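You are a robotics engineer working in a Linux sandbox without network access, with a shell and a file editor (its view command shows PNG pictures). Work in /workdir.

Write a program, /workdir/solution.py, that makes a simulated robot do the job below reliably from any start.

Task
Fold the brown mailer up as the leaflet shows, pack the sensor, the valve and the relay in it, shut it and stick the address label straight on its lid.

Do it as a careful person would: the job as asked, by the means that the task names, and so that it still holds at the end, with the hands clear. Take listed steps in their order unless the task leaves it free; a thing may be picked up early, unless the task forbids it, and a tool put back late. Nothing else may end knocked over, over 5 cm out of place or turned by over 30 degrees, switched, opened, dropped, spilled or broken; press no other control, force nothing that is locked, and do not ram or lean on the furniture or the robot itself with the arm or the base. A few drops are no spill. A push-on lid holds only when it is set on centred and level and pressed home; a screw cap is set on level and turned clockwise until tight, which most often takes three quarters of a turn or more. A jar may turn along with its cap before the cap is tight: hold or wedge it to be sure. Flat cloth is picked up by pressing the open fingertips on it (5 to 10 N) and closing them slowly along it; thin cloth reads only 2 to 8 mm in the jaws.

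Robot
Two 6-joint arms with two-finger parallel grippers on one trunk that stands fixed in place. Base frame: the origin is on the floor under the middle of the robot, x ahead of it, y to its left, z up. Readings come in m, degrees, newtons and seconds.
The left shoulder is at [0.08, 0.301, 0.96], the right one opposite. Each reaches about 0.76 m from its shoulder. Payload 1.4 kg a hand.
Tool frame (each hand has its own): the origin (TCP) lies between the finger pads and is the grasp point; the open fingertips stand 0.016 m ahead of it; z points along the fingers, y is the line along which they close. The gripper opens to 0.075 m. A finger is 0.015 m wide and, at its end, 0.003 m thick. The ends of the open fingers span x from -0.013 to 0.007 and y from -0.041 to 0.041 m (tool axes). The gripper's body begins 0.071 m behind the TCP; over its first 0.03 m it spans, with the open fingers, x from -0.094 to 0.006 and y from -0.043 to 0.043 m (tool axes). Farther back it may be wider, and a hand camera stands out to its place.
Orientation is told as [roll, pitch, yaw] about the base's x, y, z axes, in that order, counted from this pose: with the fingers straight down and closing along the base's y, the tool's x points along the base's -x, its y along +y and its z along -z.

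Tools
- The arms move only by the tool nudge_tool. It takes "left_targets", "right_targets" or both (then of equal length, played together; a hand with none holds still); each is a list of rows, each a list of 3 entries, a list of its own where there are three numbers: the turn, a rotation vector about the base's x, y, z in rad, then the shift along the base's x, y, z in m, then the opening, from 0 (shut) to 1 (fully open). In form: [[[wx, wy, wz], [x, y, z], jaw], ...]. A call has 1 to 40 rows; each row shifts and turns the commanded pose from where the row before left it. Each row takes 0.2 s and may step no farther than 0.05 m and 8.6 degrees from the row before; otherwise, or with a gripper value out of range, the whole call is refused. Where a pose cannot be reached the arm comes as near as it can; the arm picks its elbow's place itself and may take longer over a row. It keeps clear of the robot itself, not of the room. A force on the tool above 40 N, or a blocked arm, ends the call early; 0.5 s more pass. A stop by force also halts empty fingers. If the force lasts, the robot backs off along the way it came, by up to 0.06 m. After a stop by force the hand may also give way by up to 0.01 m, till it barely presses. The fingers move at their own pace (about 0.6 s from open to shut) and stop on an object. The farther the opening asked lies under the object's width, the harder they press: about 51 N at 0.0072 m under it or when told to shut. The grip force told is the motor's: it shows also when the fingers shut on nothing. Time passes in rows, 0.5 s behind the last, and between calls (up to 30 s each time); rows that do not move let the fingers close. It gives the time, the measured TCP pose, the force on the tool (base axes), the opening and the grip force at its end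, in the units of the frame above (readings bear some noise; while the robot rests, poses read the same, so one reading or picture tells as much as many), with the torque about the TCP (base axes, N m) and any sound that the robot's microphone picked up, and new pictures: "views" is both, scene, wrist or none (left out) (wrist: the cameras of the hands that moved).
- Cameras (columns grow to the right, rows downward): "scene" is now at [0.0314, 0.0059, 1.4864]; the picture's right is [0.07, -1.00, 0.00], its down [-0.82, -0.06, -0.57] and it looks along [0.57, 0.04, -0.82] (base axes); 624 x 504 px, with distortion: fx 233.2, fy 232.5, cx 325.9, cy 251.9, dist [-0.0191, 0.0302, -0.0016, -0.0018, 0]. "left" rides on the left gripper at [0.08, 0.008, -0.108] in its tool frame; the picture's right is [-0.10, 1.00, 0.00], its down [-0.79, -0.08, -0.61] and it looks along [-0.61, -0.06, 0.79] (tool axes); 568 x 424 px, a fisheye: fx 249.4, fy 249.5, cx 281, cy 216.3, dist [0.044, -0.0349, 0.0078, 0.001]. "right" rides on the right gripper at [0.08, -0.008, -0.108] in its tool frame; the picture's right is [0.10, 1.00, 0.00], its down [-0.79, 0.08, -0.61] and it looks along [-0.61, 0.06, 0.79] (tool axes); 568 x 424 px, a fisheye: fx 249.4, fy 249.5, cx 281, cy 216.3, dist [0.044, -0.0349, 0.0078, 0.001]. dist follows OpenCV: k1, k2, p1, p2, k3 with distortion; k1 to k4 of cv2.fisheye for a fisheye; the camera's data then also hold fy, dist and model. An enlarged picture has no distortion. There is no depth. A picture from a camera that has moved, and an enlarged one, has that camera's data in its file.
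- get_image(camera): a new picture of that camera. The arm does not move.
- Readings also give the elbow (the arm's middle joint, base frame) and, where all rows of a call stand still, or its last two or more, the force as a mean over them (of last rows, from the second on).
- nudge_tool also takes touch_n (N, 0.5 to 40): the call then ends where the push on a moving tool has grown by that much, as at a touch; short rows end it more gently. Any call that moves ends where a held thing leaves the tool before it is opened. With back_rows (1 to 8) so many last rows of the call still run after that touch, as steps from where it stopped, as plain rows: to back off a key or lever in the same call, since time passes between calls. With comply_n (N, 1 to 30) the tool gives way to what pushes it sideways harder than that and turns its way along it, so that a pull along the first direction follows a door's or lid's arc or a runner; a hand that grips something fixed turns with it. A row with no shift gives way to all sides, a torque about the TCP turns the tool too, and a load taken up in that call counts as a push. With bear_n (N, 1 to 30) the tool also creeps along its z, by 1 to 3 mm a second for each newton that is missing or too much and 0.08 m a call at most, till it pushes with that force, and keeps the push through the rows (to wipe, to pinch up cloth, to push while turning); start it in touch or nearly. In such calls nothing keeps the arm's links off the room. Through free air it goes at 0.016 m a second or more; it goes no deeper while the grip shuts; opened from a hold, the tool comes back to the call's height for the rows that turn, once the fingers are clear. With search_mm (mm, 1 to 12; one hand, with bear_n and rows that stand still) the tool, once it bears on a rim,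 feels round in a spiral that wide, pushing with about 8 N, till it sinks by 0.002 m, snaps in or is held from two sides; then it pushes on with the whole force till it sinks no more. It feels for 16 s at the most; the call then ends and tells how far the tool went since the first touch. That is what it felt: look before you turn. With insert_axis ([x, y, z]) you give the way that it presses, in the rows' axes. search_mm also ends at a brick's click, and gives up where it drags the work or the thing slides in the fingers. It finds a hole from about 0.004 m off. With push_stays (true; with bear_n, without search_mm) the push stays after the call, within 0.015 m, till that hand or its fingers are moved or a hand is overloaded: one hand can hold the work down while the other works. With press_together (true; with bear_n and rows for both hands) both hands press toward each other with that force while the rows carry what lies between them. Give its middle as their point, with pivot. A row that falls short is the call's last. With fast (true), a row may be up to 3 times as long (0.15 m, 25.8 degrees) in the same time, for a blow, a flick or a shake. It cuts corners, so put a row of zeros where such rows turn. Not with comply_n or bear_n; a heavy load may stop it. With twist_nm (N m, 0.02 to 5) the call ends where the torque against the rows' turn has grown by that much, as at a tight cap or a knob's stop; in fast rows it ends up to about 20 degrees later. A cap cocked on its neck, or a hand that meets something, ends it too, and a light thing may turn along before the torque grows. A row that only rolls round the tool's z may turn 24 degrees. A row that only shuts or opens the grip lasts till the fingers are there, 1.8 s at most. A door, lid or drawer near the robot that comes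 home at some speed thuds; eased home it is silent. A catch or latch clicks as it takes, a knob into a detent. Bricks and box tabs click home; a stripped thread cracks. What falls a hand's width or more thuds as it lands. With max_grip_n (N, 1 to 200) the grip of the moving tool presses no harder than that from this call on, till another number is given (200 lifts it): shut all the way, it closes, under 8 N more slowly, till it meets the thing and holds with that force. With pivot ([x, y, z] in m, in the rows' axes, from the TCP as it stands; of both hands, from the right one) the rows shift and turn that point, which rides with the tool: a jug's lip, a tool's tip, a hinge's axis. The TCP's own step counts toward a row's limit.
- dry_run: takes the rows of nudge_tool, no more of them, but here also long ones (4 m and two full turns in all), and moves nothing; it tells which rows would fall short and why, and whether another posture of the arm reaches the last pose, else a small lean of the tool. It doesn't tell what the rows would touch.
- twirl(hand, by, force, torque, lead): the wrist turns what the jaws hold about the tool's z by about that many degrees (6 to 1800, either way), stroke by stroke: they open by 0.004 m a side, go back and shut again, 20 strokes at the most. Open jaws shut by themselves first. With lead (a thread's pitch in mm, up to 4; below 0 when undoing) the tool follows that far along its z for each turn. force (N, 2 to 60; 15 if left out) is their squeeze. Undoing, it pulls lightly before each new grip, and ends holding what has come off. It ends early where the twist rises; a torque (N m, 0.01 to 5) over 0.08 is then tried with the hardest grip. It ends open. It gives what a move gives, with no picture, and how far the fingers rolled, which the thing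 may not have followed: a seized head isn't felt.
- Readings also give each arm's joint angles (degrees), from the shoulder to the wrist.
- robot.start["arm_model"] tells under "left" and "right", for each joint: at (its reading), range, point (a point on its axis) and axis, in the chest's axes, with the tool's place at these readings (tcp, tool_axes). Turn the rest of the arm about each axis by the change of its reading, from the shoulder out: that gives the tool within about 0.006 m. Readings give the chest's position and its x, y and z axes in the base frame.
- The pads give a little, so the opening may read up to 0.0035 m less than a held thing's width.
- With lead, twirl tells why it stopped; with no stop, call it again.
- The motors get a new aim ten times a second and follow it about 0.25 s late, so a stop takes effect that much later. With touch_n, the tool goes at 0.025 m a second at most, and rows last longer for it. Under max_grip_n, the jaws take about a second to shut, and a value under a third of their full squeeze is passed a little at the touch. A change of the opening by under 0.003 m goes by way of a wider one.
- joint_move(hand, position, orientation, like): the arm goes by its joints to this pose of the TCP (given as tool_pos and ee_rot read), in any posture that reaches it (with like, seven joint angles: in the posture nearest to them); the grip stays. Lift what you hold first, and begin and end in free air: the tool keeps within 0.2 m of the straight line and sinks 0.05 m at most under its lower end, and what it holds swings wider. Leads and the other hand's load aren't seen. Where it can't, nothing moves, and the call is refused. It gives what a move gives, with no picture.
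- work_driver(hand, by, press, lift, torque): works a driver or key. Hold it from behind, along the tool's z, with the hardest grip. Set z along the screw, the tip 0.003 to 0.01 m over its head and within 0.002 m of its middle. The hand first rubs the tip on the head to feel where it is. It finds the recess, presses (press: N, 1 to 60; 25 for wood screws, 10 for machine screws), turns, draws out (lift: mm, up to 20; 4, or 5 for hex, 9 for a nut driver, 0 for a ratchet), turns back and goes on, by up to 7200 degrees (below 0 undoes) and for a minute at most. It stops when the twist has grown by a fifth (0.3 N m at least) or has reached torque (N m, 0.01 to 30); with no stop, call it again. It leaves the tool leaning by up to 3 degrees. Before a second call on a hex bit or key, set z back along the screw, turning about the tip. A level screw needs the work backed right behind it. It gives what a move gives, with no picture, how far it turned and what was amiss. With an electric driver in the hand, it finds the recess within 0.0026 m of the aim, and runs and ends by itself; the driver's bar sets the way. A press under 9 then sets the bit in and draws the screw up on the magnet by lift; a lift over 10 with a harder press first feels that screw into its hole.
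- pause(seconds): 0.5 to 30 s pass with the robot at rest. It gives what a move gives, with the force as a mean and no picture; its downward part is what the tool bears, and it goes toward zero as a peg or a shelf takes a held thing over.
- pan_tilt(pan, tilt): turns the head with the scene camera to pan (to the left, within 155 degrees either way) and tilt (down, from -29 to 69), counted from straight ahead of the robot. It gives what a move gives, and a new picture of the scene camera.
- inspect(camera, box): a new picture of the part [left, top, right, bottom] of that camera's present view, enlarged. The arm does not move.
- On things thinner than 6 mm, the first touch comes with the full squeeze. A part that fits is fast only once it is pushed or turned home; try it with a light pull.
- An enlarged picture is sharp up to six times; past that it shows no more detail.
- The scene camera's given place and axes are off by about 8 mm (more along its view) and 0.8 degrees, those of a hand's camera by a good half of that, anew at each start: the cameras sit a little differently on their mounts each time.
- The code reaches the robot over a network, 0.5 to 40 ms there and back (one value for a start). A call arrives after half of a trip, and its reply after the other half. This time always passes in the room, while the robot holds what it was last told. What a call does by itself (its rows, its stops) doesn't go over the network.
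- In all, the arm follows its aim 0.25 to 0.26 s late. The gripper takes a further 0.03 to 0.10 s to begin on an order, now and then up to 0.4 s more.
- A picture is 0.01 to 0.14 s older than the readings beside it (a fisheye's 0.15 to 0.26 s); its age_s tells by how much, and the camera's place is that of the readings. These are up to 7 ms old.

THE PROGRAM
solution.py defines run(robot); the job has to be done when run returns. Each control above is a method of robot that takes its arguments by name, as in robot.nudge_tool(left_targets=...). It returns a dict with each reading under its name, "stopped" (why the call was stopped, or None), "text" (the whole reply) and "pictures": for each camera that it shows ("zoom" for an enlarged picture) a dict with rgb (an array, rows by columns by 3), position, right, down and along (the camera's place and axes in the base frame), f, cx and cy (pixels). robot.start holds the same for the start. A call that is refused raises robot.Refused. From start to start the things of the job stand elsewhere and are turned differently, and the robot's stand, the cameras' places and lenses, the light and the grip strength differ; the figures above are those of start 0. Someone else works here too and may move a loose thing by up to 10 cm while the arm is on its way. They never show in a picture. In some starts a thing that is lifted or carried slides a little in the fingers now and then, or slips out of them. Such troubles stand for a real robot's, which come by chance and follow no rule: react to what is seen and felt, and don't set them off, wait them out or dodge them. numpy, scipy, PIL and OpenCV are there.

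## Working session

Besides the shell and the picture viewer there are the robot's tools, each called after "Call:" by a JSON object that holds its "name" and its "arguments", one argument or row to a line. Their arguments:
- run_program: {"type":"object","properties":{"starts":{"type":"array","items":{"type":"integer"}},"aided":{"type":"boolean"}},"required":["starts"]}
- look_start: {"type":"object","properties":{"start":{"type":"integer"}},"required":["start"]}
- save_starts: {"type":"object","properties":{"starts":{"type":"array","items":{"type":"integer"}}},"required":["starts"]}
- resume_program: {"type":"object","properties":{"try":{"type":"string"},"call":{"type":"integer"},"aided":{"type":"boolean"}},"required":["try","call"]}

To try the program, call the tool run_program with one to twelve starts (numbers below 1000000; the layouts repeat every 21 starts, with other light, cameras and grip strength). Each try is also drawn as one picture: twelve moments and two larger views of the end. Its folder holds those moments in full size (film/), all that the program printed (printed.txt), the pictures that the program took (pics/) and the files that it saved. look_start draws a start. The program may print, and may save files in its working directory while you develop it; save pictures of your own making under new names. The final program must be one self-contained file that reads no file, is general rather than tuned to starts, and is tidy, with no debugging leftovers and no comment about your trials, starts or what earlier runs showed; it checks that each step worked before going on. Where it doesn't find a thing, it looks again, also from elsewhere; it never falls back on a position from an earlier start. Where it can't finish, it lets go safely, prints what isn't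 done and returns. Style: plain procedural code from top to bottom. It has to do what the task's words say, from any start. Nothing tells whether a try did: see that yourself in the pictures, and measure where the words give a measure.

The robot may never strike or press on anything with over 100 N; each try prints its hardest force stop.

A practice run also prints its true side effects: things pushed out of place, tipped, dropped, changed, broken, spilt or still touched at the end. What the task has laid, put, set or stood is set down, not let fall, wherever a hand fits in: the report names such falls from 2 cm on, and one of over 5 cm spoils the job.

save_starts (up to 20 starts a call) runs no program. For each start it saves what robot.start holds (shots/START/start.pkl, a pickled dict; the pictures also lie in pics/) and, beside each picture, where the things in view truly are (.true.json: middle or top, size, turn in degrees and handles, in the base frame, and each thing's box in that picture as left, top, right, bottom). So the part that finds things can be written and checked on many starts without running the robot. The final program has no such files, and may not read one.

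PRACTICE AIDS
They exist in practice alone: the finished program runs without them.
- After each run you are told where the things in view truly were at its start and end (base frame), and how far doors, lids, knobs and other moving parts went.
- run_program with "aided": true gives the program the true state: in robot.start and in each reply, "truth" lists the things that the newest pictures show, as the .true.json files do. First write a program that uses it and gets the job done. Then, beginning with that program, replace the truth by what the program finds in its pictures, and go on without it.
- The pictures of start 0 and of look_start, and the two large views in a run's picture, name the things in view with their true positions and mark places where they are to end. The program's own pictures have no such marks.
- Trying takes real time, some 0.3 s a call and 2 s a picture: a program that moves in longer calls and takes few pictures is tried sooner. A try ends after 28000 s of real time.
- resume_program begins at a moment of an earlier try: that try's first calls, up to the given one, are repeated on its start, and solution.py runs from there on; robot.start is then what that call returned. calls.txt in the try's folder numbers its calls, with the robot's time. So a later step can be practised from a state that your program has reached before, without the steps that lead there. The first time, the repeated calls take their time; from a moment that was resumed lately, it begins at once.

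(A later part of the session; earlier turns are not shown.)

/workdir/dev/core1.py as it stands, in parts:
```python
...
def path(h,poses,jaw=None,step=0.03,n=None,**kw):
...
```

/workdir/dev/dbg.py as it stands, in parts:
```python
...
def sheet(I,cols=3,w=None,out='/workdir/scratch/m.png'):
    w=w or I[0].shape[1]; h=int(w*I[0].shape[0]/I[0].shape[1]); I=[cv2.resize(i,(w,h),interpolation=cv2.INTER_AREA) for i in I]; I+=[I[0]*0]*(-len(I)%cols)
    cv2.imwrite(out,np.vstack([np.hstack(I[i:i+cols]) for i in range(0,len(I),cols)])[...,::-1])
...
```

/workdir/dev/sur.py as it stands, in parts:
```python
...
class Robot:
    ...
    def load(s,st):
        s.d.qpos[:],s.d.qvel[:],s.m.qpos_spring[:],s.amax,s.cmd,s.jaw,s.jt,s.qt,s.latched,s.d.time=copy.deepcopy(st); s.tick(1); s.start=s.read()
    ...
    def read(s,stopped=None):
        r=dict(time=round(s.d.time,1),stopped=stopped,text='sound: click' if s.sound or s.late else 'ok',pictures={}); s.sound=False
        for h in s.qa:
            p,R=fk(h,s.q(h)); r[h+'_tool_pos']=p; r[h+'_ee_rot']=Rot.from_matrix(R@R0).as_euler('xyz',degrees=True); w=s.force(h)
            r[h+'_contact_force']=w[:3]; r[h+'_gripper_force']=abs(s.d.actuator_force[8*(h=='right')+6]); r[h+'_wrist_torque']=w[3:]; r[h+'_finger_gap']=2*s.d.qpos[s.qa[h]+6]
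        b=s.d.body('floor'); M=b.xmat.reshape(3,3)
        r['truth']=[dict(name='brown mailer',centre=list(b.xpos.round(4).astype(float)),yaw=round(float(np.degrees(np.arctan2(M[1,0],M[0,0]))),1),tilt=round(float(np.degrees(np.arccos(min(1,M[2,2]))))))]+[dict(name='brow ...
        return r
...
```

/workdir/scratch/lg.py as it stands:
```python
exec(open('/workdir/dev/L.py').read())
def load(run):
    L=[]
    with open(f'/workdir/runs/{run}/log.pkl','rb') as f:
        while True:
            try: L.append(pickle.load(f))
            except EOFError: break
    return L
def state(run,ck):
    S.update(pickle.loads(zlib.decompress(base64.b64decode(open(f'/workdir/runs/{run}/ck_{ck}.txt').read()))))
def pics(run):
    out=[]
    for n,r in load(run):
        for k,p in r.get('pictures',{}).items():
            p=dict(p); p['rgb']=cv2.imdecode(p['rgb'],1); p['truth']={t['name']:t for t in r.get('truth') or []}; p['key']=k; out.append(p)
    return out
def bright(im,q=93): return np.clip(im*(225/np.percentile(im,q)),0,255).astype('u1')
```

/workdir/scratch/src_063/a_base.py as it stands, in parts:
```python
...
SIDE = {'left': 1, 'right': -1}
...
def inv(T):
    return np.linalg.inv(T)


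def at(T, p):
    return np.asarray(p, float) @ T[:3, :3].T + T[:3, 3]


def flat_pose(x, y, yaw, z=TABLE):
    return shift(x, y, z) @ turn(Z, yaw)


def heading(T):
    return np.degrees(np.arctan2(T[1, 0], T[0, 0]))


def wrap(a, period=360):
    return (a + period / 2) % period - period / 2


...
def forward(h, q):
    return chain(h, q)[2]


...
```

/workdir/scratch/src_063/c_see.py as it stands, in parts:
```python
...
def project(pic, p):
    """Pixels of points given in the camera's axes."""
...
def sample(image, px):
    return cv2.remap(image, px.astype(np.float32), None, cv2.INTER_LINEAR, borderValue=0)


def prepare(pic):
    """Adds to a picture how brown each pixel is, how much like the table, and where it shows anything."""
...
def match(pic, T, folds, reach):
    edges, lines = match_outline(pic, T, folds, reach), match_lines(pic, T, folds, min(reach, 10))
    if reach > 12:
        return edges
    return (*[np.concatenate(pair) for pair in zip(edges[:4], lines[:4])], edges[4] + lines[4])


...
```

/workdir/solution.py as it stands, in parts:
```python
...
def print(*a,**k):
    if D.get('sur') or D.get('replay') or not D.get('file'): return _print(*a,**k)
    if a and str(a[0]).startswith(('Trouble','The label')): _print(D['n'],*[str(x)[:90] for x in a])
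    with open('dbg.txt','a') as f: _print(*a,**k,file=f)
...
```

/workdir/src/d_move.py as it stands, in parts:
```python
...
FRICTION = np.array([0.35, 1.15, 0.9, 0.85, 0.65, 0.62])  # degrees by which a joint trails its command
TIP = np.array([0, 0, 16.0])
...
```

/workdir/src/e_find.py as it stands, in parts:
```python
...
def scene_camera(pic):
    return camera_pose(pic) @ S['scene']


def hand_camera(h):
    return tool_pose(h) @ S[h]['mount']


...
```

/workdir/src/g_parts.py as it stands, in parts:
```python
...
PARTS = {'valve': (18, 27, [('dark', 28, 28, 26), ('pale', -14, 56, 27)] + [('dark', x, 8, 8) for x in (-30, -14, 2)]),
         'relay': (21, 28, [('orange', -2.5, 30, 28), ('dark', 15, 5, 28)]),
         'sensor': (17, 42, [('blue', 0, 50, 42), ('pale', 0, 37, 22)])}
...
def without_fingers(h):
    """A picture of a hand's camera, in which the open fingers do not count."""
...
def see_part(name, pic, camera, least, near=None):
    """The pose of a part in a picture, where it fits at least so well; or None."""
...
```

View /workdir/scratch/m.png

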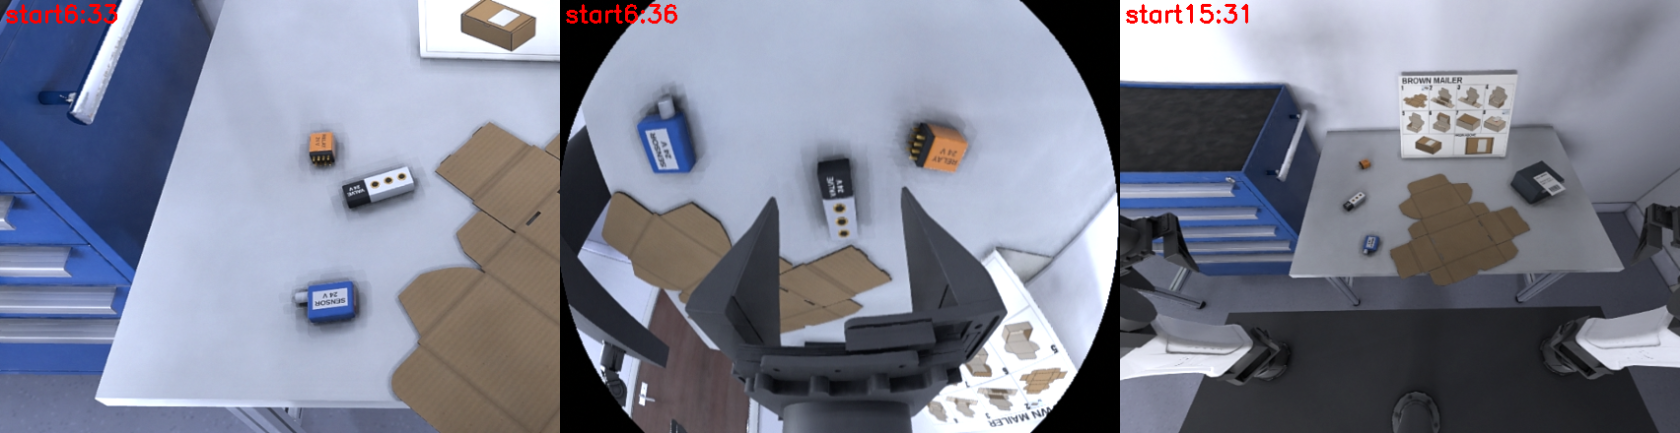

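```bash
cd /workdir; grep -l replay dev/*.py scratch/*.py; cat dev/L.py; cat > dev/replay.py <<'E'
"replay.py RUN : runs the try's own program on its logged replies, and saves commands, aims and readings"
import sys,pickle,cv2,numpy as np,os,io,contextlib
run=sys.argv[1]; L=[]
with open(f'/workdir/runs/{run}/log.pkl','rb') as f:
    while True:
        try: L.append(pickle.load(f))
        except EOFError: break
G={}; exec(open(f'/workdir/runs/{run}/solution.py').read(),G); G['D']['replay']=True
G['debug']=lambda *a,**k:None; G['checkpoint']=lambda n:None; G['rep']=lambda *a,**k:None
start=pickle.load(open(f'/workdir/runs/{run}/start.pkl','rb')) if os.path.exists(f'/workdir/runs/{run}/start.pkl') else pickle.load(open(f'/workdir/shots/{run.split("start")[1]}/start.pkl','rb'))
out=[]
class R:
    i=0; Refused=Exception
    def __getattr__(s,name):
        def f(**kw):
            if s.i>=len(L) or L[s.i][0]!=name: print('diverged at',s.i+1,name); pickle.dump(out,open(f'/workdir/scratch/rp_{run}.pkl','wb')); os._exit(0)
            r=dict(L[s.i][1]); s.i+=1; r['pictures']={k:{**p,'rgb':cv2.imdecode(p['rgb'],1)} for k,p in r['pictures'].items()}
            S=G['S']
            if 'left_tool_pos' in r:
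                fr=sys._getframe(); names=[]
                while fr: names.append(fr.f_code.co_name); fr=fr.f_back
                out.append(dict(n=s.i,name=name,stack=names,rows={h:kw.get(h+'_targets') for h in G['SIDE']},stopped=r['stopped'],
                   **{h:dict(q=S[h]['q'].copy(),lead=S[h]['lead'].copy(),force=S[h]['way']['force'].copy(),before=S[h]['command'].copy(),read=G['joints_for'](h,G['read_pose'](h,r)),F=r[h+'_contact_force']) for h in G['SIDE']}))
            return r
        return f
R.start=start
with contextlib.redirect_stdout(io.StringIO()): G['run'](R())
pickle.dump(out,open(f'/workdir/scratch/rp_{run}.pkl','wb')); print(run,len(out))
E
ls shots; (time (for s in 10 0 13; do python3 dev/replay.py 064_start$s; done)) 2>&1 | tail -8 & (for s in 12 7 4; do python3 dev/replay.py 064_start$s; done) 2>&1 | tail -8; wait
```

```text
dev/dbg.py
dev/gd.py
dev/replay.py
import glob,pickle,time,sys,json
for f in sorted(glob.glob('/workdir/src/[a-y]_*.py'))+['/workdir/dev/dbg.py']: exec(compile(open(f).read(),f,'exec'))
np.set_printoptions(precision=2,suppress=True,linewidth=200)
0
1
10
11
12
13
14
15
16
17
18
19
2
3
4
5
6
7
8
9
064_start12 376
064_start7 351
064_start4 372
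064_start10 481
064_start0 331
064_start13 384

real	1m15.872s
user	1m14.231s
sys	0m0.927s
```

```bash
cd /workdir; cat > scratch/t6.py <<'E'
exec(open('/workdir/dev/L.py').read())
for f in sorted(glob.glob('scratch/rp_064*.pkl')):
    O=pickle.load(open(f,'rb'))
    for h in SIDE:
        A=[(o[h]['lead']/FRICTION,o[h]['read']-o[h]['q']) for o in O if o['name']=='nudge_tool' and o['rows'][h] and 'travel' in o['stack'] and not o['stopped'] and len(o['rows'][h])<40]
        s=np.array([a[0] for a in A]); e=np.array([a[1] for a in A]); out=[]
        for j in range(6):
            m=(abs(s[:,j])>0.95)&(abs(e[:,j])<4)
            p,n=e[m&(s[:,j]>0),j],e[m&(s[:,j]<0),j]
            out.append('%5.2f %5.2f(%.2f)'%((np.median(p)-np.median(n))/2,(np.median(p)+np.median(n))/2,np.r_[p-np.median(p),n-np.median(n)].std()))
        print(f[14:-4].ljust(8),h[0],len(A),' | '.join(out))
E
python3 scratch/t6.py
```

```text
_start0  l 66  0.04  0.03(0.29) |  0.07 -0.04(0.34) | -0.05  0.34(0.46) | -0.57  0.41(0.80) | -0.09 -0.10(0.45) | -0.49 -0.28(0.71)
_start0  r 54  0.11 -0.05(0.26) |  0.16 -0.04(0.41) | -0.05  0.43(0.37) | -0.62  0.33(0.52) | -0.05  0.01(0.49) | -0.38  0.21(0.61)
_start10 l 136  0.16  0.00(0.33) |  0.22 -0.13(0.42) |  0.21  0.36(0.72) | -0.62 -0.62(0.89) |  0.11  0.09(0.74) | -1.06  0.06(0.84)
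_start10 r 87  0.04  0.13(0.33) |  0.22  0.01(0.40) | -0.06  0.25(0.45) | -0.14  0.36(0.74) |  0.10  0.09(0.55) | -0.06  0.23(0.50)
_start12 l 75  0.07  0.05(0.19) |  0.08 -0.11(0.28) | -0.00  0.18(0.40) | -0.38  0.51(0.59) | -0.07  0.09(0.50) | -0.55  0.02(0.57)
_start12 r 56  0.07 -0.02(0.20) |  0.22 -0.14(0.28) |  0.04  0.30(0.32) | -0.24  0.32(0.66) | -0.02  0.05(0.40) | -0.29 -0.12(0.56)
_start13 l 82  0.00  0.21(0.27) |  0.13 -0.10(0.54) | -0.08  0.11(0.52) | -0.66  0.66(0.74) | -0.13 -0.00(0.60) | -0.46  0.06(0.62)
_start13 r 58  0.07  0.05(0.29) |  0.44 -0.13(0.40) |  0.06  0.25(0.58) | -0.57  0.41(0.89) | -0.06  0.03(0.38) | -0.29 -0.04(0.66)
_start4  l 88  0.23 -0.27(0.48) | -0.00  0.22(0.42) | -0.10  0.20(0.46) | -0.52  0.43(0.81) | -0.18 -0.22(0.75) | -0.63 -0.13(0.70)
_start4  r 54  0.09  0.15(0.23) |  0.29 -0.10(0.30) |  0.19  0.31(0.34) | -0.27  0.45(0.72) | -0.00  0.15(0.37) | -0.22  0.09(0.72)
_start7  l 70 -0.01  0.07(0.24) |  0.11  0.02(0.31) | -0.15  0.41(0.36) | -0.46  0.48(0.75) | -0.01 -0.04(0.67) | -0.74 -0.48(0.80)
_start7  r 57  0.01  0.34(0.26) |  0.13 -0.09(0.26) |  0.06  0.21(0.37) | -0.24  0.55(0.67) | -0.06  0.23(0.59) | -0.33  0.45(0.63)
```

```bash
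cd /workdir; cat > scratch/t7.py <<'E'
exec(open('/workdir/dev/L.py').read())
O=pickle.load(open('scratch/rp_%s.pkl'%sys.argv[1],'rb')); h=sys.argv[2]
for o in O:
    if int(sys.argv[3])<=o['n']<=int(sys.argv[4]) and o['rows'][h]:
        a=o[h]; print(o['n'],o['stack'][4][:6],len(o['rows'][h]),'q',a['q'].round(1),'lead',(a['lead']/FRICTION).round(1),'err',(a['read']-a['q']).round(1),(at(forward(h,a['read']),TIP)-at(forward(h,a['q']),TIP)).round(0))
E
python3 scratch/t7.py 064_start10 right 180 214
```

```text
180 move 19 q [25.5 57.6 43.9 64.4 95.7 24.4] lead [ 1.  1. -1. -1.  1.  1.] err [ 0.5  0.4 -1.3 -0.4  0.1  0.3] [4. 7. 3.]
182 move 6 q [24.7 70.9 36.2 64.3 93.2 24. ] lead [-1.  1.  1. -1. -1. -1.] err [ 0.1  1.  -1.7  1.8 -0.1 -0. ] [-3. -0. -1.]
183 move 1 q [24.6 70.2 37.4 63.  93.3 24. ] lead [-1.  -1.   1.  -1.   0.2 -0.8] err [ 0.2  1.3 -1.1  1.2 -0.  -0.1] [-4. -0. -6.]
184 move 1 q [24.5 69.8 37.3 63.1 93.3 24. ] lead [-1.  -1.   0.6 -0.5 -0.3 -0.3] err [ 0.2  1.9 -1.9  1.5 -0.  -0. ] [-5. -0. -9.]
185 move 3 q [24.5 69.8 37.3 63.1 93.3 24. ] lead [-1.  -1.   0.6 -0.5 -0.3 -0.3] err [ 0.1  1.5 -1.3  1.2  0.4 -0.1] [-4. -2. -8.]
186 move 13 q [ 35.7  32.2 127.5 -35.  118.7  21.3] lead [ 1.   0.9  1.  -1.   1.  -1. ] err [-0.4  0.8 -0.9  2.5 -1.6  1.7] [ -3.   1. -10.]
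188 move 9 q [ 28.2  43.2  88.3  20.7 102.3  25.2] lead [-1.  1. -1.  1. -1.  1.] err [ 0.2  0.1 -0.9  0.5 -0.2  0.4] [2. 4. 3.]
189 move 4 q [24.3 68.7 37.5 65.8 92.5 24.4] lead [-1.  1.  1. -1. -1. -1.] err [ 0.1  1.7 -0.4 -1.   0.3  0.2] [  1.   1. -13.]
190 move 1 q [24.3 68.3 37.  67.3 92.2 24.2] lead [-1. -1. -1.  1. -1. -1.] err [ 0.1  1.6 -2.   0.6  0.2  0.2] [ 1.  1. -5.]
191 move 1 q [24.3 68.2 38.1 66.6 92.3 24.2] lead [-0.1 -1.   1.  -1.  -0.4 -1. ] err [ 0.1  1.7 -1.9  1.6  0.1 -0.1] [-3. -1. -6.]
192 move 3 q [24.3 68.2 38.1 66.6 92.3 24.2] lead [-0.1 -1.   1.  -1.  -0.4 -1. ] err [ 0.2  1.7 -1.5  0.7 -0.2 -0.1] [-2.  2. -8.]
193 move 13 q [ 36.8  29.4 131.3 -34.6 119.6  22.6] lead [ 1.  1.  1. -1.  1. -1.] err [-0.3  0.8 -0.4  2.3 -1.8  2.1] [ -6.   0. -12.]
195 move 9 q [ 28.4  40.3  90.7  23.2 101.8  26. ] lead [-1.   1.  -1.   1.  -1.  -0.1] err [ 0.2  0.3 -0.9  0.5 -0.1  0.5] [1. 3. 1.]
196 move 5 q [23.6 70.6 32.8 73.1 90.7 25.4] lead [-1. -1.  1. -1. -1. -1.] err [ 0.2 -1.2 -0.5 -0.8  0.4  0.1] [ 8.  4. 12.]
197 move 1 q [23.6 72.8 31.6 74.1 90.6 25.5] lead [-1.  1. -1.  1. -1. -0.] err [ 0.2  0.5 -1.1  0.7  0.1  0.1] [-1.  2.  0.]
198 move 1 q [23.5 72.1 31.8 73.3 90.7 25.5] lead [-1.  -1.   1.  -1.   0.9  0.5] err [ 0.1  0.7 -0.1  0.2  0.   0.1] [-3. -1. -6.]
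199 move 3 q [23.5 72.1 31.8 73.3 90.7 25.5] lead [-1.  -1.   1.  -1.   0.9  0.5] err [ 0.2  0.4  0.6 -0.4 -0.4 -0.5] [-3.  1. -6.]
200 move 13 q [ 38.3  30.1 133.8 -35.6 122.1  25.4] lead [ 1.  1.  1. -1.  1. -1.] err [-0.4  0.8 -0.4  2.8 -1.9  2.3] [ -7.  -1. -13.]
202 move 9 q [ 28.3  40.4  91.5  25.5 101.4  28.3] lead [-1.  1. -1.  1. -1. -1.] err [ 0.1  0.1 -0.6  0.3  0.  -0.1] [2. 2. 2.]
203 move 5 q [22.6 67.4 41.2 70.4 89.8 27.9] lead [-1.  1.  1. -1. -1. -1.] err [ 0.1  0.   1.8 -1.2  0.3 -0. ] [-3. -2. -8.]
204 move 1 q [22.7 67.5 39.4 71.5 89.7 28. ] lead [ 1.   1.  -1.   1.  -1.   0.4] err [ 0.3  1.1 -2.4  0.7  0.2 -0. ] [3. 4. 1.]
205 move 1 q [22.6 66.8 41.7 70.4 89.8 28. ] lead [-1.  -1.   1.  -1.  -0.5  0.4] err [ 0.1  2.1 -1.9  1.7  0.1  0.1] [-4. -1. -8.]
206 move 3 q [22.6 66.8 41.7 70.4 89.8 28. ] lead [-1.  -1.   1.  -1.  -0.5  0.4] err [ 0.2  1.3 -0.7  0.3 -0.7 -0.5] [-3.  2. -7.]
207 move 13 q [ 38.5  27.7 132.7 -26.8 123.1  30.5] lead [ 1.  1.  1. -1.  1. -1.] err [-0.6  1.1 -0.5  3.1 -2.8  2.3] [ -9.  -1. -16.]
209 move 9 q [ 27.7  39.2  92.3  28.8 101.   31.5] lead [-1.  1. -1.  1. -1. -1.] err [ 0.   0.  -0.4  0.3  0.  -0. ] [1. 1. 1.]
210 move 4 q [21.6 61.2 52.6 65.1 89.7 31.3] lead [-1.  1.  1. -1. -1. -1.] err [-0.1  0.3  0.  -0.9  0.3 -0. ] [ 4. -0. -3.]
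211 move 1 q [21.8 61.4 52.  65.7 89.6 31.3] lead [ 1.   1.  -1.   1.  -1.  -0.7] err [ 0.1  0.3 -0.8  0.2  0.1 -0.1] [2. 1. 0.]
212 move 1 q [21.8 61.4 52.4 65.1 89.7 31.4] lead [ 0.3  0.9  1.  -1.   0.2  0.5] err [ 0.   0.8 -1.2  1.1  0.1 -0.2] [-1. -1. -1.]
213 move 3 q [21.8 61.4 52.4 65.1 89.7 31.4] lead [ 0.3  0.9  1.  -1.   0.2  0.5] err [ 0.1  0.9 -1.3  0.6 -0.7 -0.5] [-0.  3. -2.]
214 move 13 q [ 39.4  27.1 131.8 -21.6 125.9  35.7] lead [ 1.  1.  1. -1.  1. -1.] err [-0.2  0.8 -0.1  1.1 -2.6  1. ] [ -6.   3. -10.]
```

```bash
cd /workdir; python3 - <<'E'
import re,glob
for d in sorted(glob.glob('runs/06[24]_*')):
    t=open(d+'/dbg.txt').read().split('\n'); out=[]; on=False
    for i,l in enumerate(t):
        m=re.search(r'raised (.) at \[(.*?)\] miss \[(.*?)\]',l)
        if m: on=True; p=[float(x) for x in m[2].split()]; out.append('%s(%.0f,%.0f)'%(m[1],p[1],p[2]))
        m=re.search(r"look  \[.*\] \{'back': (\d+)\} ([\d.]+) \|(.*)",l)
        if m and on:
            v=dict(re.findall(r'(\w+)=(-?\d+)',m[3])); out.append('%s/f%s'%(v.get('back'),v.get('front')))
        if on and re.match(r'\[\d+\] up',l): break
    r=[l for l in t if ' route ' in l]; i=t.index(r[0]) if r else 0
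    while r and ']]' not in t[i]: i+=1
    if out: print(d[5:],re.sub(r'\s+',' ',t[i].split(']]')[0][-22:]),' '.join(out))
E
```

```text
062_start1  [430. 0. -90.  r(55,41) 57/f86 r(38,38) 77/f86 r(32,34) 82/f85 86/f86
062_start10  [471. 0. 270.  r(63,43) 48/f82 r(47,40) 65/f82 r(36,30) 73/f82 r(35,34) 82/f81 r(37,50) 82/f81 88/f81
062_start11  [430. 0. -90.  r(55,45) 53/f86 r(36,33) 73/f86 r(30,35) 82/f86 r(33,47) 81/f86 87/f85
062_start12  [ 430. 0. -90.  r(57,43) 58/f81 r(37,37) 78/f81 r(35,36) 82/f81 87/f81
062_start2  [ 430. 130. -90.  l(53,41) 56/f85 l(38,36) 76/f85 l(30,31) 81/f85
062_start3  [430. 0. 270.  r(56,41) 55/f85 r(39,40) 76/f85 r(32,34) 83/f85 87/f85
062_start4  [430. 0. -90.  r(52,42) 56/f79 r(31,32) 69/f79 r(34,35) 76/f76 r(36,38) 82/f74 r(34,38) 83/f73 88/f72
062_start5  [ 418. -30. -90.  r(55,43) 58/f86 r(37,36) 78/f86 r(34,39) 83/f86 87/f86
062_start7  [418. 60. -90.  l(55,43) 57/f86 l(38,41) 77/f86 l(31,34) 82/f86 86/f86
062_start9  [430. -40. -90.  r(54,40) 58/f82 r(38,38) 78/f82 r(34,43) 82/f82 87/f82
064_start0  [418. 80. -90.  l(56,49) 58/f88 l(38,41) 78/f88 l(34,40) 83/f88 87/f88
064_start10  [471. 0. 270.  r(63,39) 50/f86 r(41,39) 67/f86 r(30,26) 78/f86 r(24,24) 80/f83 r(26,29) 83/f78 82/f78 80/f79 76/f82 70/f86
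064_start12  [ 430. 0. -90.  r(57,40) 57/f86 r(36,37) 77/f86 r(32,33) 82/f86 87/f86
064_start13  [ 430. 0. -90.  r(54,40) 57/f89 r(38,34) 77/f89 r(31,34) 81/f89 r(34,32) 82/f88 87/f87
064_start14  [418. 0. 270.  r(51,36) 56/f88 r(38,35) 76/f88 r(31,34) 82/f88 87/f88
064_start15  [ 430. -30. -90.  r(55,46) 57/f88 r(40,38) 77/f88 r(30,32) 82/f88 87/f88
064_start2  [ 430. 130. -90.  l(53,40) 57/f89 l(35,34) 76/f88 l(30,32) 81/f86 84/f86
064_start3  [430. 0. 270.  r(56,42) 57/f88 r(41,42) 78/f88 r(31,33) 83/f88 87/f88
064_start4  [430. 0. -90.  r(51,37) 54/f85 r(34,32) 72/f84 r(34,36) 81/f83 r(30,33) 80/f82 87/f81
064_start5  [ 418. -30. -90.  r(50,38) 57/f84 r(59,52) 62/f80 r(37,41) 82/f87 r(34,37) 83/f87 87/f87
064_start7  [418. 40. -90.  l(54,45) 58/f88 l(35,35) 77/f88 l(32,36) 83/f88 86/f88
```

```bash
cd /workdir; cp -r src scratch/src_064; cat > scratch/mkparts.py <<'E'
exec(open('/workdir/scratch/lg.py').read())
import re
out=[]
for d in sorted(glob.glob('runs/06[24]_*')):
    run=d[5:]; L=load(run); t=open(d+'/dbg.txt').read()
    cks=sorted(glob.glob(d+'/ck_*.txt'),key=lambda f:int(open(f[:-3]+'n').read()))
    if not cks: continue
    state(run,cks[0].split('ck_')[1][:-4])
    if 'front' not in S: continue
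    seen=set()
    for n in sorted({int(x) for x in re.findall(r'\[(\d+)\] part ',t)}):
        name,r=L[n-1]; (k,p),=r['pictures'].items()
        T={t['name']:t for t in r['truth']}
        key=(k,tuple(tuple(np.round(T[a]['centre'],2)) for a in PARTS if a in T),tuple(np.round(p['along'],2)))
        if key in seen: continue
        seen.add(key)
        if k=='zoom': cam=scene_camera(p)
        else:
            S['reply']=[x for _,x in L[:n] if 'left_tool_pos' in x][-1]; S[k]['local']=np.zeros(6); cam=hand_camera(k)
        out.append(dict(run=run,n=n,k=k,pic=p,cam=cam,truth=T,front=S['front'],edge=S['edge'],mount=None if k=='zoom' else S[k]['mount']))
pickle.dump(out,open('scratch/parts.pkl','wb')); print(len(out),sum(o['k']=='zoom' for o in out))
E
python3 scratch/mkparts.py
cat > scratch/evparts.py <<'E'
exec(open('/workdir/scratch/lg.py').read())
O=pickle.load(open('scratch/parts.pkl','rb')); name=sys.argv[1]; kind=sys.argv[2]; R=[]
cand=[]
def debug(*a,**k):
    if a[0]=='part': cand.append(a[2:])
for o in O:
    if (o['k']=='zoom')!=(kind!='hand') or name not in o['truth']: continue
    t=o['truth'][name]; c=np.array(t['centre'])*1000; S.update(front=o['front'],edge=o['edge'])
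    b=o['truth'].get('brown mailer'); boxed=b is not None and np.linalg.norm(np.array(b['centre'][:2])*1000-c[:2])<85
    if kind!='hand' and boxed!=(kind=='box'): continue
    pic=dict(o['pic']); pic['rgb']=cv2.imdecode(pic['rgb'],1); prepare(pic)
    u,v=project(pic,at(inv(o['cam']),c))
    if not (25<u<pic['rgb'].shape[1]-25 and 25<v<pic['rgb'].shape[0]-25) or c[2]>770: continue
    near=flat_pose(c[0]+6,c[1]-5,0) if kind!='table' else None
    if kind=='hand':
        if np.linalg.norm(at(o['cam'],[0,90,180])[:2]-c[:2])>130: continue
        S[o['k']]={'mount':o['mount']}; picture=lambda h:pic; pic=without_fingers(o['k'])
    cand.clear(); p=see_part(name,pic,o['cam'],0.2,near)
    good=[x[0] for x in cand if np.hypot(x[1]-c[0],x[2]-c[1])<24]; bad=[x[0] for x in cand if np.hypot(x[1]-c[0],x[2]-c[1])>=24]
    e=np.linalg.norm(p[:2,3]-c[:2]) if p is not None else 999; dy=wrap(heading(p)-t['yaw'],180) if p is not None else 0
    R.append((max(good+[0]),max(bad+[0]),e,dy))
    if e>22 or abs(dy)>10 or max(good+[0])-max(bad+[0])<0.08: print(o['run'],o['n'],'good %.2f bad %.2f e %.0f dy %.0f'%R[-1])
R=np.array(R); print(name,kind,len(R),'good',np.percentile(R[:,0],[0,5,50]),'bad',np.percentile(R[:,1],[50,95,100]),'e',np.percentile(R[:,2],[50,95]))
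E
(python3 scratch/evparts.py valve table > scratch/a.txt; ) & (python3 scratch/evparts.py valve box; python3 scratch/evparts.py valve hand) ; wait; cat scratch/a.txt
```

```text
230 119
062_start11 264 good 0.36 bad 0.32 e 1 dy -0
062_start11 284 good 0.36 bad 0.32 e 1 dy 3
062_start11 303 good 0.38 bad 0.32 e 0 dy -0
064_start15 249 good 0.00 bad 0.37 e 35 dy -83
valve box 52 good [0.   0.37 0.59] bad [0.32 0.36 0.37] e [ 2.77 12.59]
062_start10 273 good 0.57 bad 0.53 e 6 dy -5
062_start10 284 good 0.57 bad 0.52 e 7 dy -3
062_start2 36 good 0.00 bad 0.51 e 63 dy -4
062_start2 41 good 0.00 bad 0.51 e 62 dy -4
062_start2 80 good 0.00 bad 0.36 e 83 dy 81
062_start4 73 good 0.00 bad 0.26 e 63 dy -16
062_start5 258 good 0.59 bad 0.54 e 6 dy -2
062_start9 36 good 0.00 bad 0.49 e 48 dy -83
062_start9 66 good 0.00 bad 0.30 e 63 dy 10
064_start10 322 good 0.56 bad 0.53 e 7 dy -2
064_start10 334 good 0.00 bad 0.70 e 38 dy 86
064_start10 378 good 0.00 bad 0.70 e 38 dy 90
064_start10 518 good 0.57 bad 0.50 e 9 dy -3
064_start2 36 good 0.00 bad 0.51 e 63 dy -1
064_start2 80 good 0.00 bad 0.36 e 61 dy 51
064_start4 68 good 0.00 bad 0.26 e 63 dy -17
064_start5 282 good 0.57 bad 0.55 e 6 dy -2
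valve hand 58 good [0.  0.  0.6] bad [0.44 0.55 0.7 ] e [ 7.83 63.41]
062_start6 33 good 0.00 bad 0.64 e 53 dy -3
064_start0 33 good 0.66 bad 0.66 e 342 dy -40
064_start6 33 good 0.00 bad 0.64 e 53 dy -3
valve table 66 good [0.   0.61 0.67] bad [0.4  0.61 0.66] e [ 3.16 14.97]
```

```bash
cd /workdir; cat > scratch/t8.py <<'E'
exec(open('/workdir/scratch/lg.py').read())
O=pickle.load(open('scratch/parts.pkl','rb')); rng=np.random.default_rng(1); I=[]
for name,cnt in (('valve',(10,5,5)),('relay',(4,3,3)),('sensor',(4,3,3))):
  for kind,m in zip(('table','box','hand'),cnt):
    J=[]
    for o in O:
        if (o['k']=='zoom')!=(kind!='hand') or name not in o['truth']: continue
        t=o['truth'][name]; c=np.array(t['centre'])*1000
        b=o['truth'].get('brown mailer'); boxed=b is not None and np.linalg.norm(np.array(b['centre'][:2])*1000-c[:2])<85
        if kind!='hand' and boxed!=(kind=='box'): continue
        if kind=='hand' and np.linalg.norm(at(o['cam'],[0,90,180])[:2]-c[:2])>70: continue
        if any(j[0]['run'][4:]==o['run'][4:] for j in J): continue
        J.append((o,c,t))
    for i in rng.permutation(len(J))[:m]:
        o,c,t=J[i]; rgb=bright(cv2.imdecode(o['pic']['rgb'],1))
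        y,x=np.mgrid[40:-40:-0.5,-65:65:0.5]; P=at(flat_pose(c[0],c[1],t['yaw'],c[2]+PARTS[name][0]/2),np.stack([x,y,0*x],-1))
        im=sample(rgb,project(o['pic'],at(inv(o['cam']),P))); cv2.putText(im,o['run'][9:]+kind[0],(3,14),0,0.5,(255,0,0),1); I.append(im)
sheet(I,8,200)
E
python3 scratch/t8.py
```

```text
(no output)
```

View /workdir/scratch/m.png

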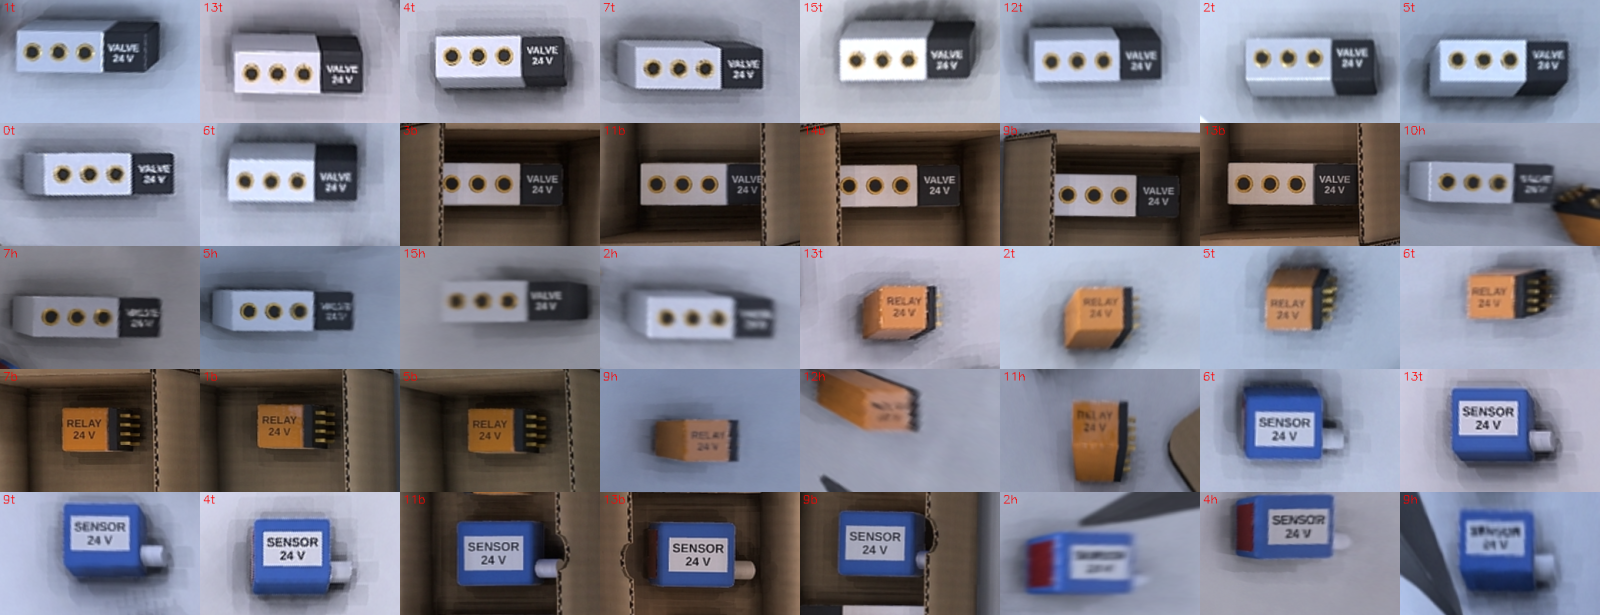

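```bash
cd /workdir; wc -l src/*.py; cat src/a_base.py src/b_model.py
```

```text
  114 src/a_base.py
   97 src/b_model.py
  182 src/c_see.py
  227 src/d_move.py
  187 src/e_find.py
  336 src/f_fold.py
  457 src/g_parts.py
  202 src/h_lid.py
  170 src/i_label.py
  168 src/j_job.py
 2140 total
import re

import numpy as np
import cv2
from scipy.optimize import least_squares
from scipy.spatial.transform import Rotation

# Lengths are in mm, angles in degrees, forces in N. A pose is a 4 x 4 matrix.

TABLE = 740.0
SIDE = {'left': 1, 'right': -1}
S = {}


# ---------------------------------------------------------------- geometry

def sin(a):
    return np.sin(np.radians(a))


def cos(a):
    return np.cos(np.radians(a))


def unit(v):
    v = np.asarray(v, float)
    return v / (np.linalg.norm(v, axis=-1, keepdims=True) + 1e-12)


def shift(*p):
    T = np.eye(4)
    T[:3, 3] = np.ravel(p)
    return T


def turn(axis, angle, about=(0, 0, 0)):
    """The pose that turns by angle round the axis through a point."""
    T = np.eye(4)
    T[:3, :3] = cv2.Rodrigues(unit(axis) * np.radians(angle))[0]
    T[:3, 3] = about - T[:3, :3] @ about
    return T


def twist(v):
    """The pose made of a shift v[:3] and a rotation vector v[3:]."""
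    return shift(v[:3]) @ turn(v[3:], np.linalg.norm(v[3:]))


def rotvec(T):
    return np.degrees(Rotation.from_matrix(T[:3, :3]).as_rotvec())


def inv(T):
    return np.linalg.inv(T)


def at(T, p):
    return np.asarray(p, float) @ T[:3, :3].T + T[:3, 3]


def flat_pose(x, y, yaw, z=TABLE):
    return shift(x, y, z) @ turn(Z, yaw)


def heading(T):
    return np.degrees(np.arctan2(T[1, 0], T[0, 0]))


def wrap(a, period=360):
    return (a + period / 2) % period - period / 2


X, Y, Z = np.eye(3)
DOWN = np.diag([-1.0, 1, -1, 1])


# ---------------------------------------------------------------- the arms' joints

def chain(h, q):
    """A point on each joint's axis, the axes, and the tool's pose."""
    s = SIDE[h]
    base = shift(60, 300 * s, 960) @ turn(Z, -s * q[0])
    upper = base @ shift(20, 0, 0) @ turn(Y, q[1])
    fore = upper @ shift(0, 0, 264) @ turn(Y, q[2] - 90)
    wrist = fore @ shift(245, 0, 60) @ turn(Y, q[3] - 90)
    hand = wrist @ shift(0, 0, -74) @ turn(X, s * (q[4] - 90)) @ turn(Z, s * q[5]) @ DOWN
    points = np.array([T[:3, 3] for T in (base, upper, fore, wrist, hand, hand)])
    axes = np.array([-s * Z, base[:3, 1], base[:3, 1], base[:3, 1], s * wrist[:3, 0], -s * hand[:3, 2]])
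    return points, axes, hand @ shift(44, 0, 166.3)


def forward(h, q):
    return chain(h, q)[2]


def joints_for(h, T):
    s = SIDE[h]
    w = at(T, [-44, 0, -166.3]) - [60, 300 * s, 960]
    yaw = np.degrees(np.arctan2(w[1], w[0]))
    pitch, roll, spin = Rotation.from_matrix((turn(Z, -yaw) @ T @ DOWN)[:3, :3]).as_euler('YXZ', degrees=True)
    v = np.array([np.hypot(w[0], w[1]) - 20 + 74 * sin(pitch), w[2] + 74 * cos(pitch)])
    fore = np.hypot(245, 60)
    bend = np.degrees(np.arccos(np.clip((v @ v - 264 ** 2 - fore ** 2) / (2 * 264 * fore), -1, 1)))
    q2 = np.degrees(np.arctan2(v[0], v[1]) - np.arctan2(fore * sin(bend), 264 + fore * cos(bend)))
    q3 = bend + np.degrees(np.arctan2(60, 245))
    return np.array([-s * yaw, q2, q3, pitch + 180 - q2 - q3, s * roll + 90, s * spin])


def read_pose(h, reply):
    T = shift(1000 * np.array(reply[h + '_tool_pos']))
    T[:3, :3] = Rotation.from_euler('xyz', reply[h + '_ee_rot'], degrees=True).as_matrix()
    return T @ DOWN


# ---------------------------------------------------------------- the mailer
# Its own axes: the origin is under the middle of the floor, x runs along the front wall, y toward the lid.

CARD = 3.0


def mirrored(half):
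    return half + [(-x, y) for x, y in half[::-1]]


def make_panels():
    """For each panel: its parent, a point of its crease, the crease's direction, and its outline in the flat blank."""
    notch = [(11 * cos(a), -124 + 11 * sin(a)) for a in (0, 25, 50, 75)]
    ear = [(90, 62.5), (141, 62.5), (144, 66), (144, 107), (120, 120.5), (90, 120.5)]
    wing = [(82.7, 126), (95, 128), (108, 136), (123, 153), (138, 176), (138, 214.5), (82.7, 233)]
    panels = {
        'floor': (None, (0, 0), X, mirrored([(93, -59), (93, 59)])),
        'front': ('floor', (0, -59), -X, mirrored([(90, -59), (90, -124)] + notch)),
        'back': ('floor', (0, 59), X, mirrored([(90, 59), (90, 124)])),
        'lid': ('back', (0, 124), X, mirrored([(82.7, 124), (82.7, 239)])),
        'tuck': ('lid', (0, 239), X, mirrored([(77.5, 239), (77.5, 281), (72, 294), (60, 299)]))}
    for s, n in ((-1, 'L'), (1, 'R')):
        for name, parent, x, outline in (
                ('front_ear', 'front', 90, [(x, -y) for x, y in ear]),
                ('back_ear', 'back', 90, ear),
                ('wing', 'lid', 82.7, wing),
                ('outer', 'floor', 93, [(93, -59), (99, -60.5), (158.5, -60.5), (158.5, 60.5), (99, 60.5), (93, 59)]),
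                ('top', 'outer' + n, 158.5, [(158.5, -56.5), (165, -56.5), (165, 56.5), (158.5, 56.5)]),
                ('inner', 'top' + n, 165, [(165, -56.5), (227.7, -53.7), (227.7, -43), (230.5, -43), (230.5, -20),
                                          (227.7, -20), (227.7, 20), (230.5, 20), (230.5, 43), (227.7, 43),
                                          (227.7, 53.7), (165, 56.5)])):
            panels[name + n] = (parent, (s * x, 0), -s * Y, [(s * x, y) for x, y in outline])
    return panels


PANELS = make_panels()


def panel_poses(folds):
    """Where the folds take each panel of the flat blank."""
    poses = {None: np.eye(4)}
    for name, (parent, point, axis, _) in PANELS.items():
        poses[name] = poses[parent] @ turn(axis, folds.get(name, 0), np.array([*point, CARD / 2]))
    return poses


def make_rims():
    """Points along the outline of both faces of each panel, with the outline's direction."""
    rims = {}
    for name, (_, _, _, outline) in PANELS.items():
        corners = np.array(outline, float)
        points, ways = [], []
        for a, b in zip(corners, np.roll(corners, -1, 0)):
            n = int(np.linalg.norm(b - a) / 4) + 1
            points += [a + (b - a) * k / n for k in range(n)]
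            ways += [unit(b - a) * (k > 0) for k in range(n)]
        rims[name] = (np.array([[(*p, z) for p in points] for z in (0, CARD)]), np.array([(*w, 0) for w in ways]))
    return rims


def make_lines():
    """The dark lines on the inner face (creases, cuts and slots): their panel, the folds that spoil them, and points."""
    lines = [('floor', ['front'], (-85, -59), (85, -59)), ('floor', ['back'], (-85, 59), (85, 59)),
             ('back', ['lid'], (-78, 124), (78, 124)), ('lid', ['tuck'], (-73, 239), (73, 239))]
    for s, n in ((-1, 'L'), (1, 'R')):
        lines.append(('lid', ['wing' + n], (82.7 * s, 132), (82.7 * s, 228)))
        for t, wall in ((-1, 'front'), (1, 'back')):
            lines += [('floor', ['outer' + n], (86.7 * s, 22 * t), (86.7 * s, 41 * t)),
                      (wall, [wall + '_ear' + n], (90 * s, 67 * t), (90 * s, 117 * t)),
                      ('floor', [wall, wall + '_ear' + n, 'outer' + n], (100 * s, 61.5 * t), (138 * s, 61.5 * t))]
    return [(panel, spoil, np.linspace((*a, CARD), (*b, CARD), int(np.hypot(*np.subtract(a, b)) / 4)))
            for panel, spoil, a, b in lines]


def make_flat():
    """The flat blank as a picture of panel numbers, 1 mm a pixel, with its origin at (250, 150)."""
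    flat = np.zeros((470, 500), np.float32)
    for i, (_, _, _, outline) in enumerate(PANELS.values()):
        cv2.fillPoly(flat, [np.round(np.add(outline, (250, 150))).astype(np.int32)], i + 1)
    return flat


RIMS, LINES, FLAT = make_rims(), make_lines(), make_flat()


def hidden(points, eye, poses):
    """Which points a panel hides from the eye; all in the mailer's axes."""
    covered = np.zeros(len(points), bool)
    for i, name in enumerate(PANELS):
        T = shift(0, 0, -CARD / 2) @ inv(poses[name])
        p, e = at(T, points), at(T, eye)
        crossing = p + (e - p) * (p[:, 2:] / (p[:, 2:] - e[2] + 1e-9))
        u, v = np.clip(crossing[:, :2] + (250, 150), 0, (499, 469)).round().astype(int).T
        covered |= (p[:, 2] * e[2] < 0) & (abs(p[:, 2]) > 2.5) & (FLAT[v, u] == i + 1)
    return covered
```

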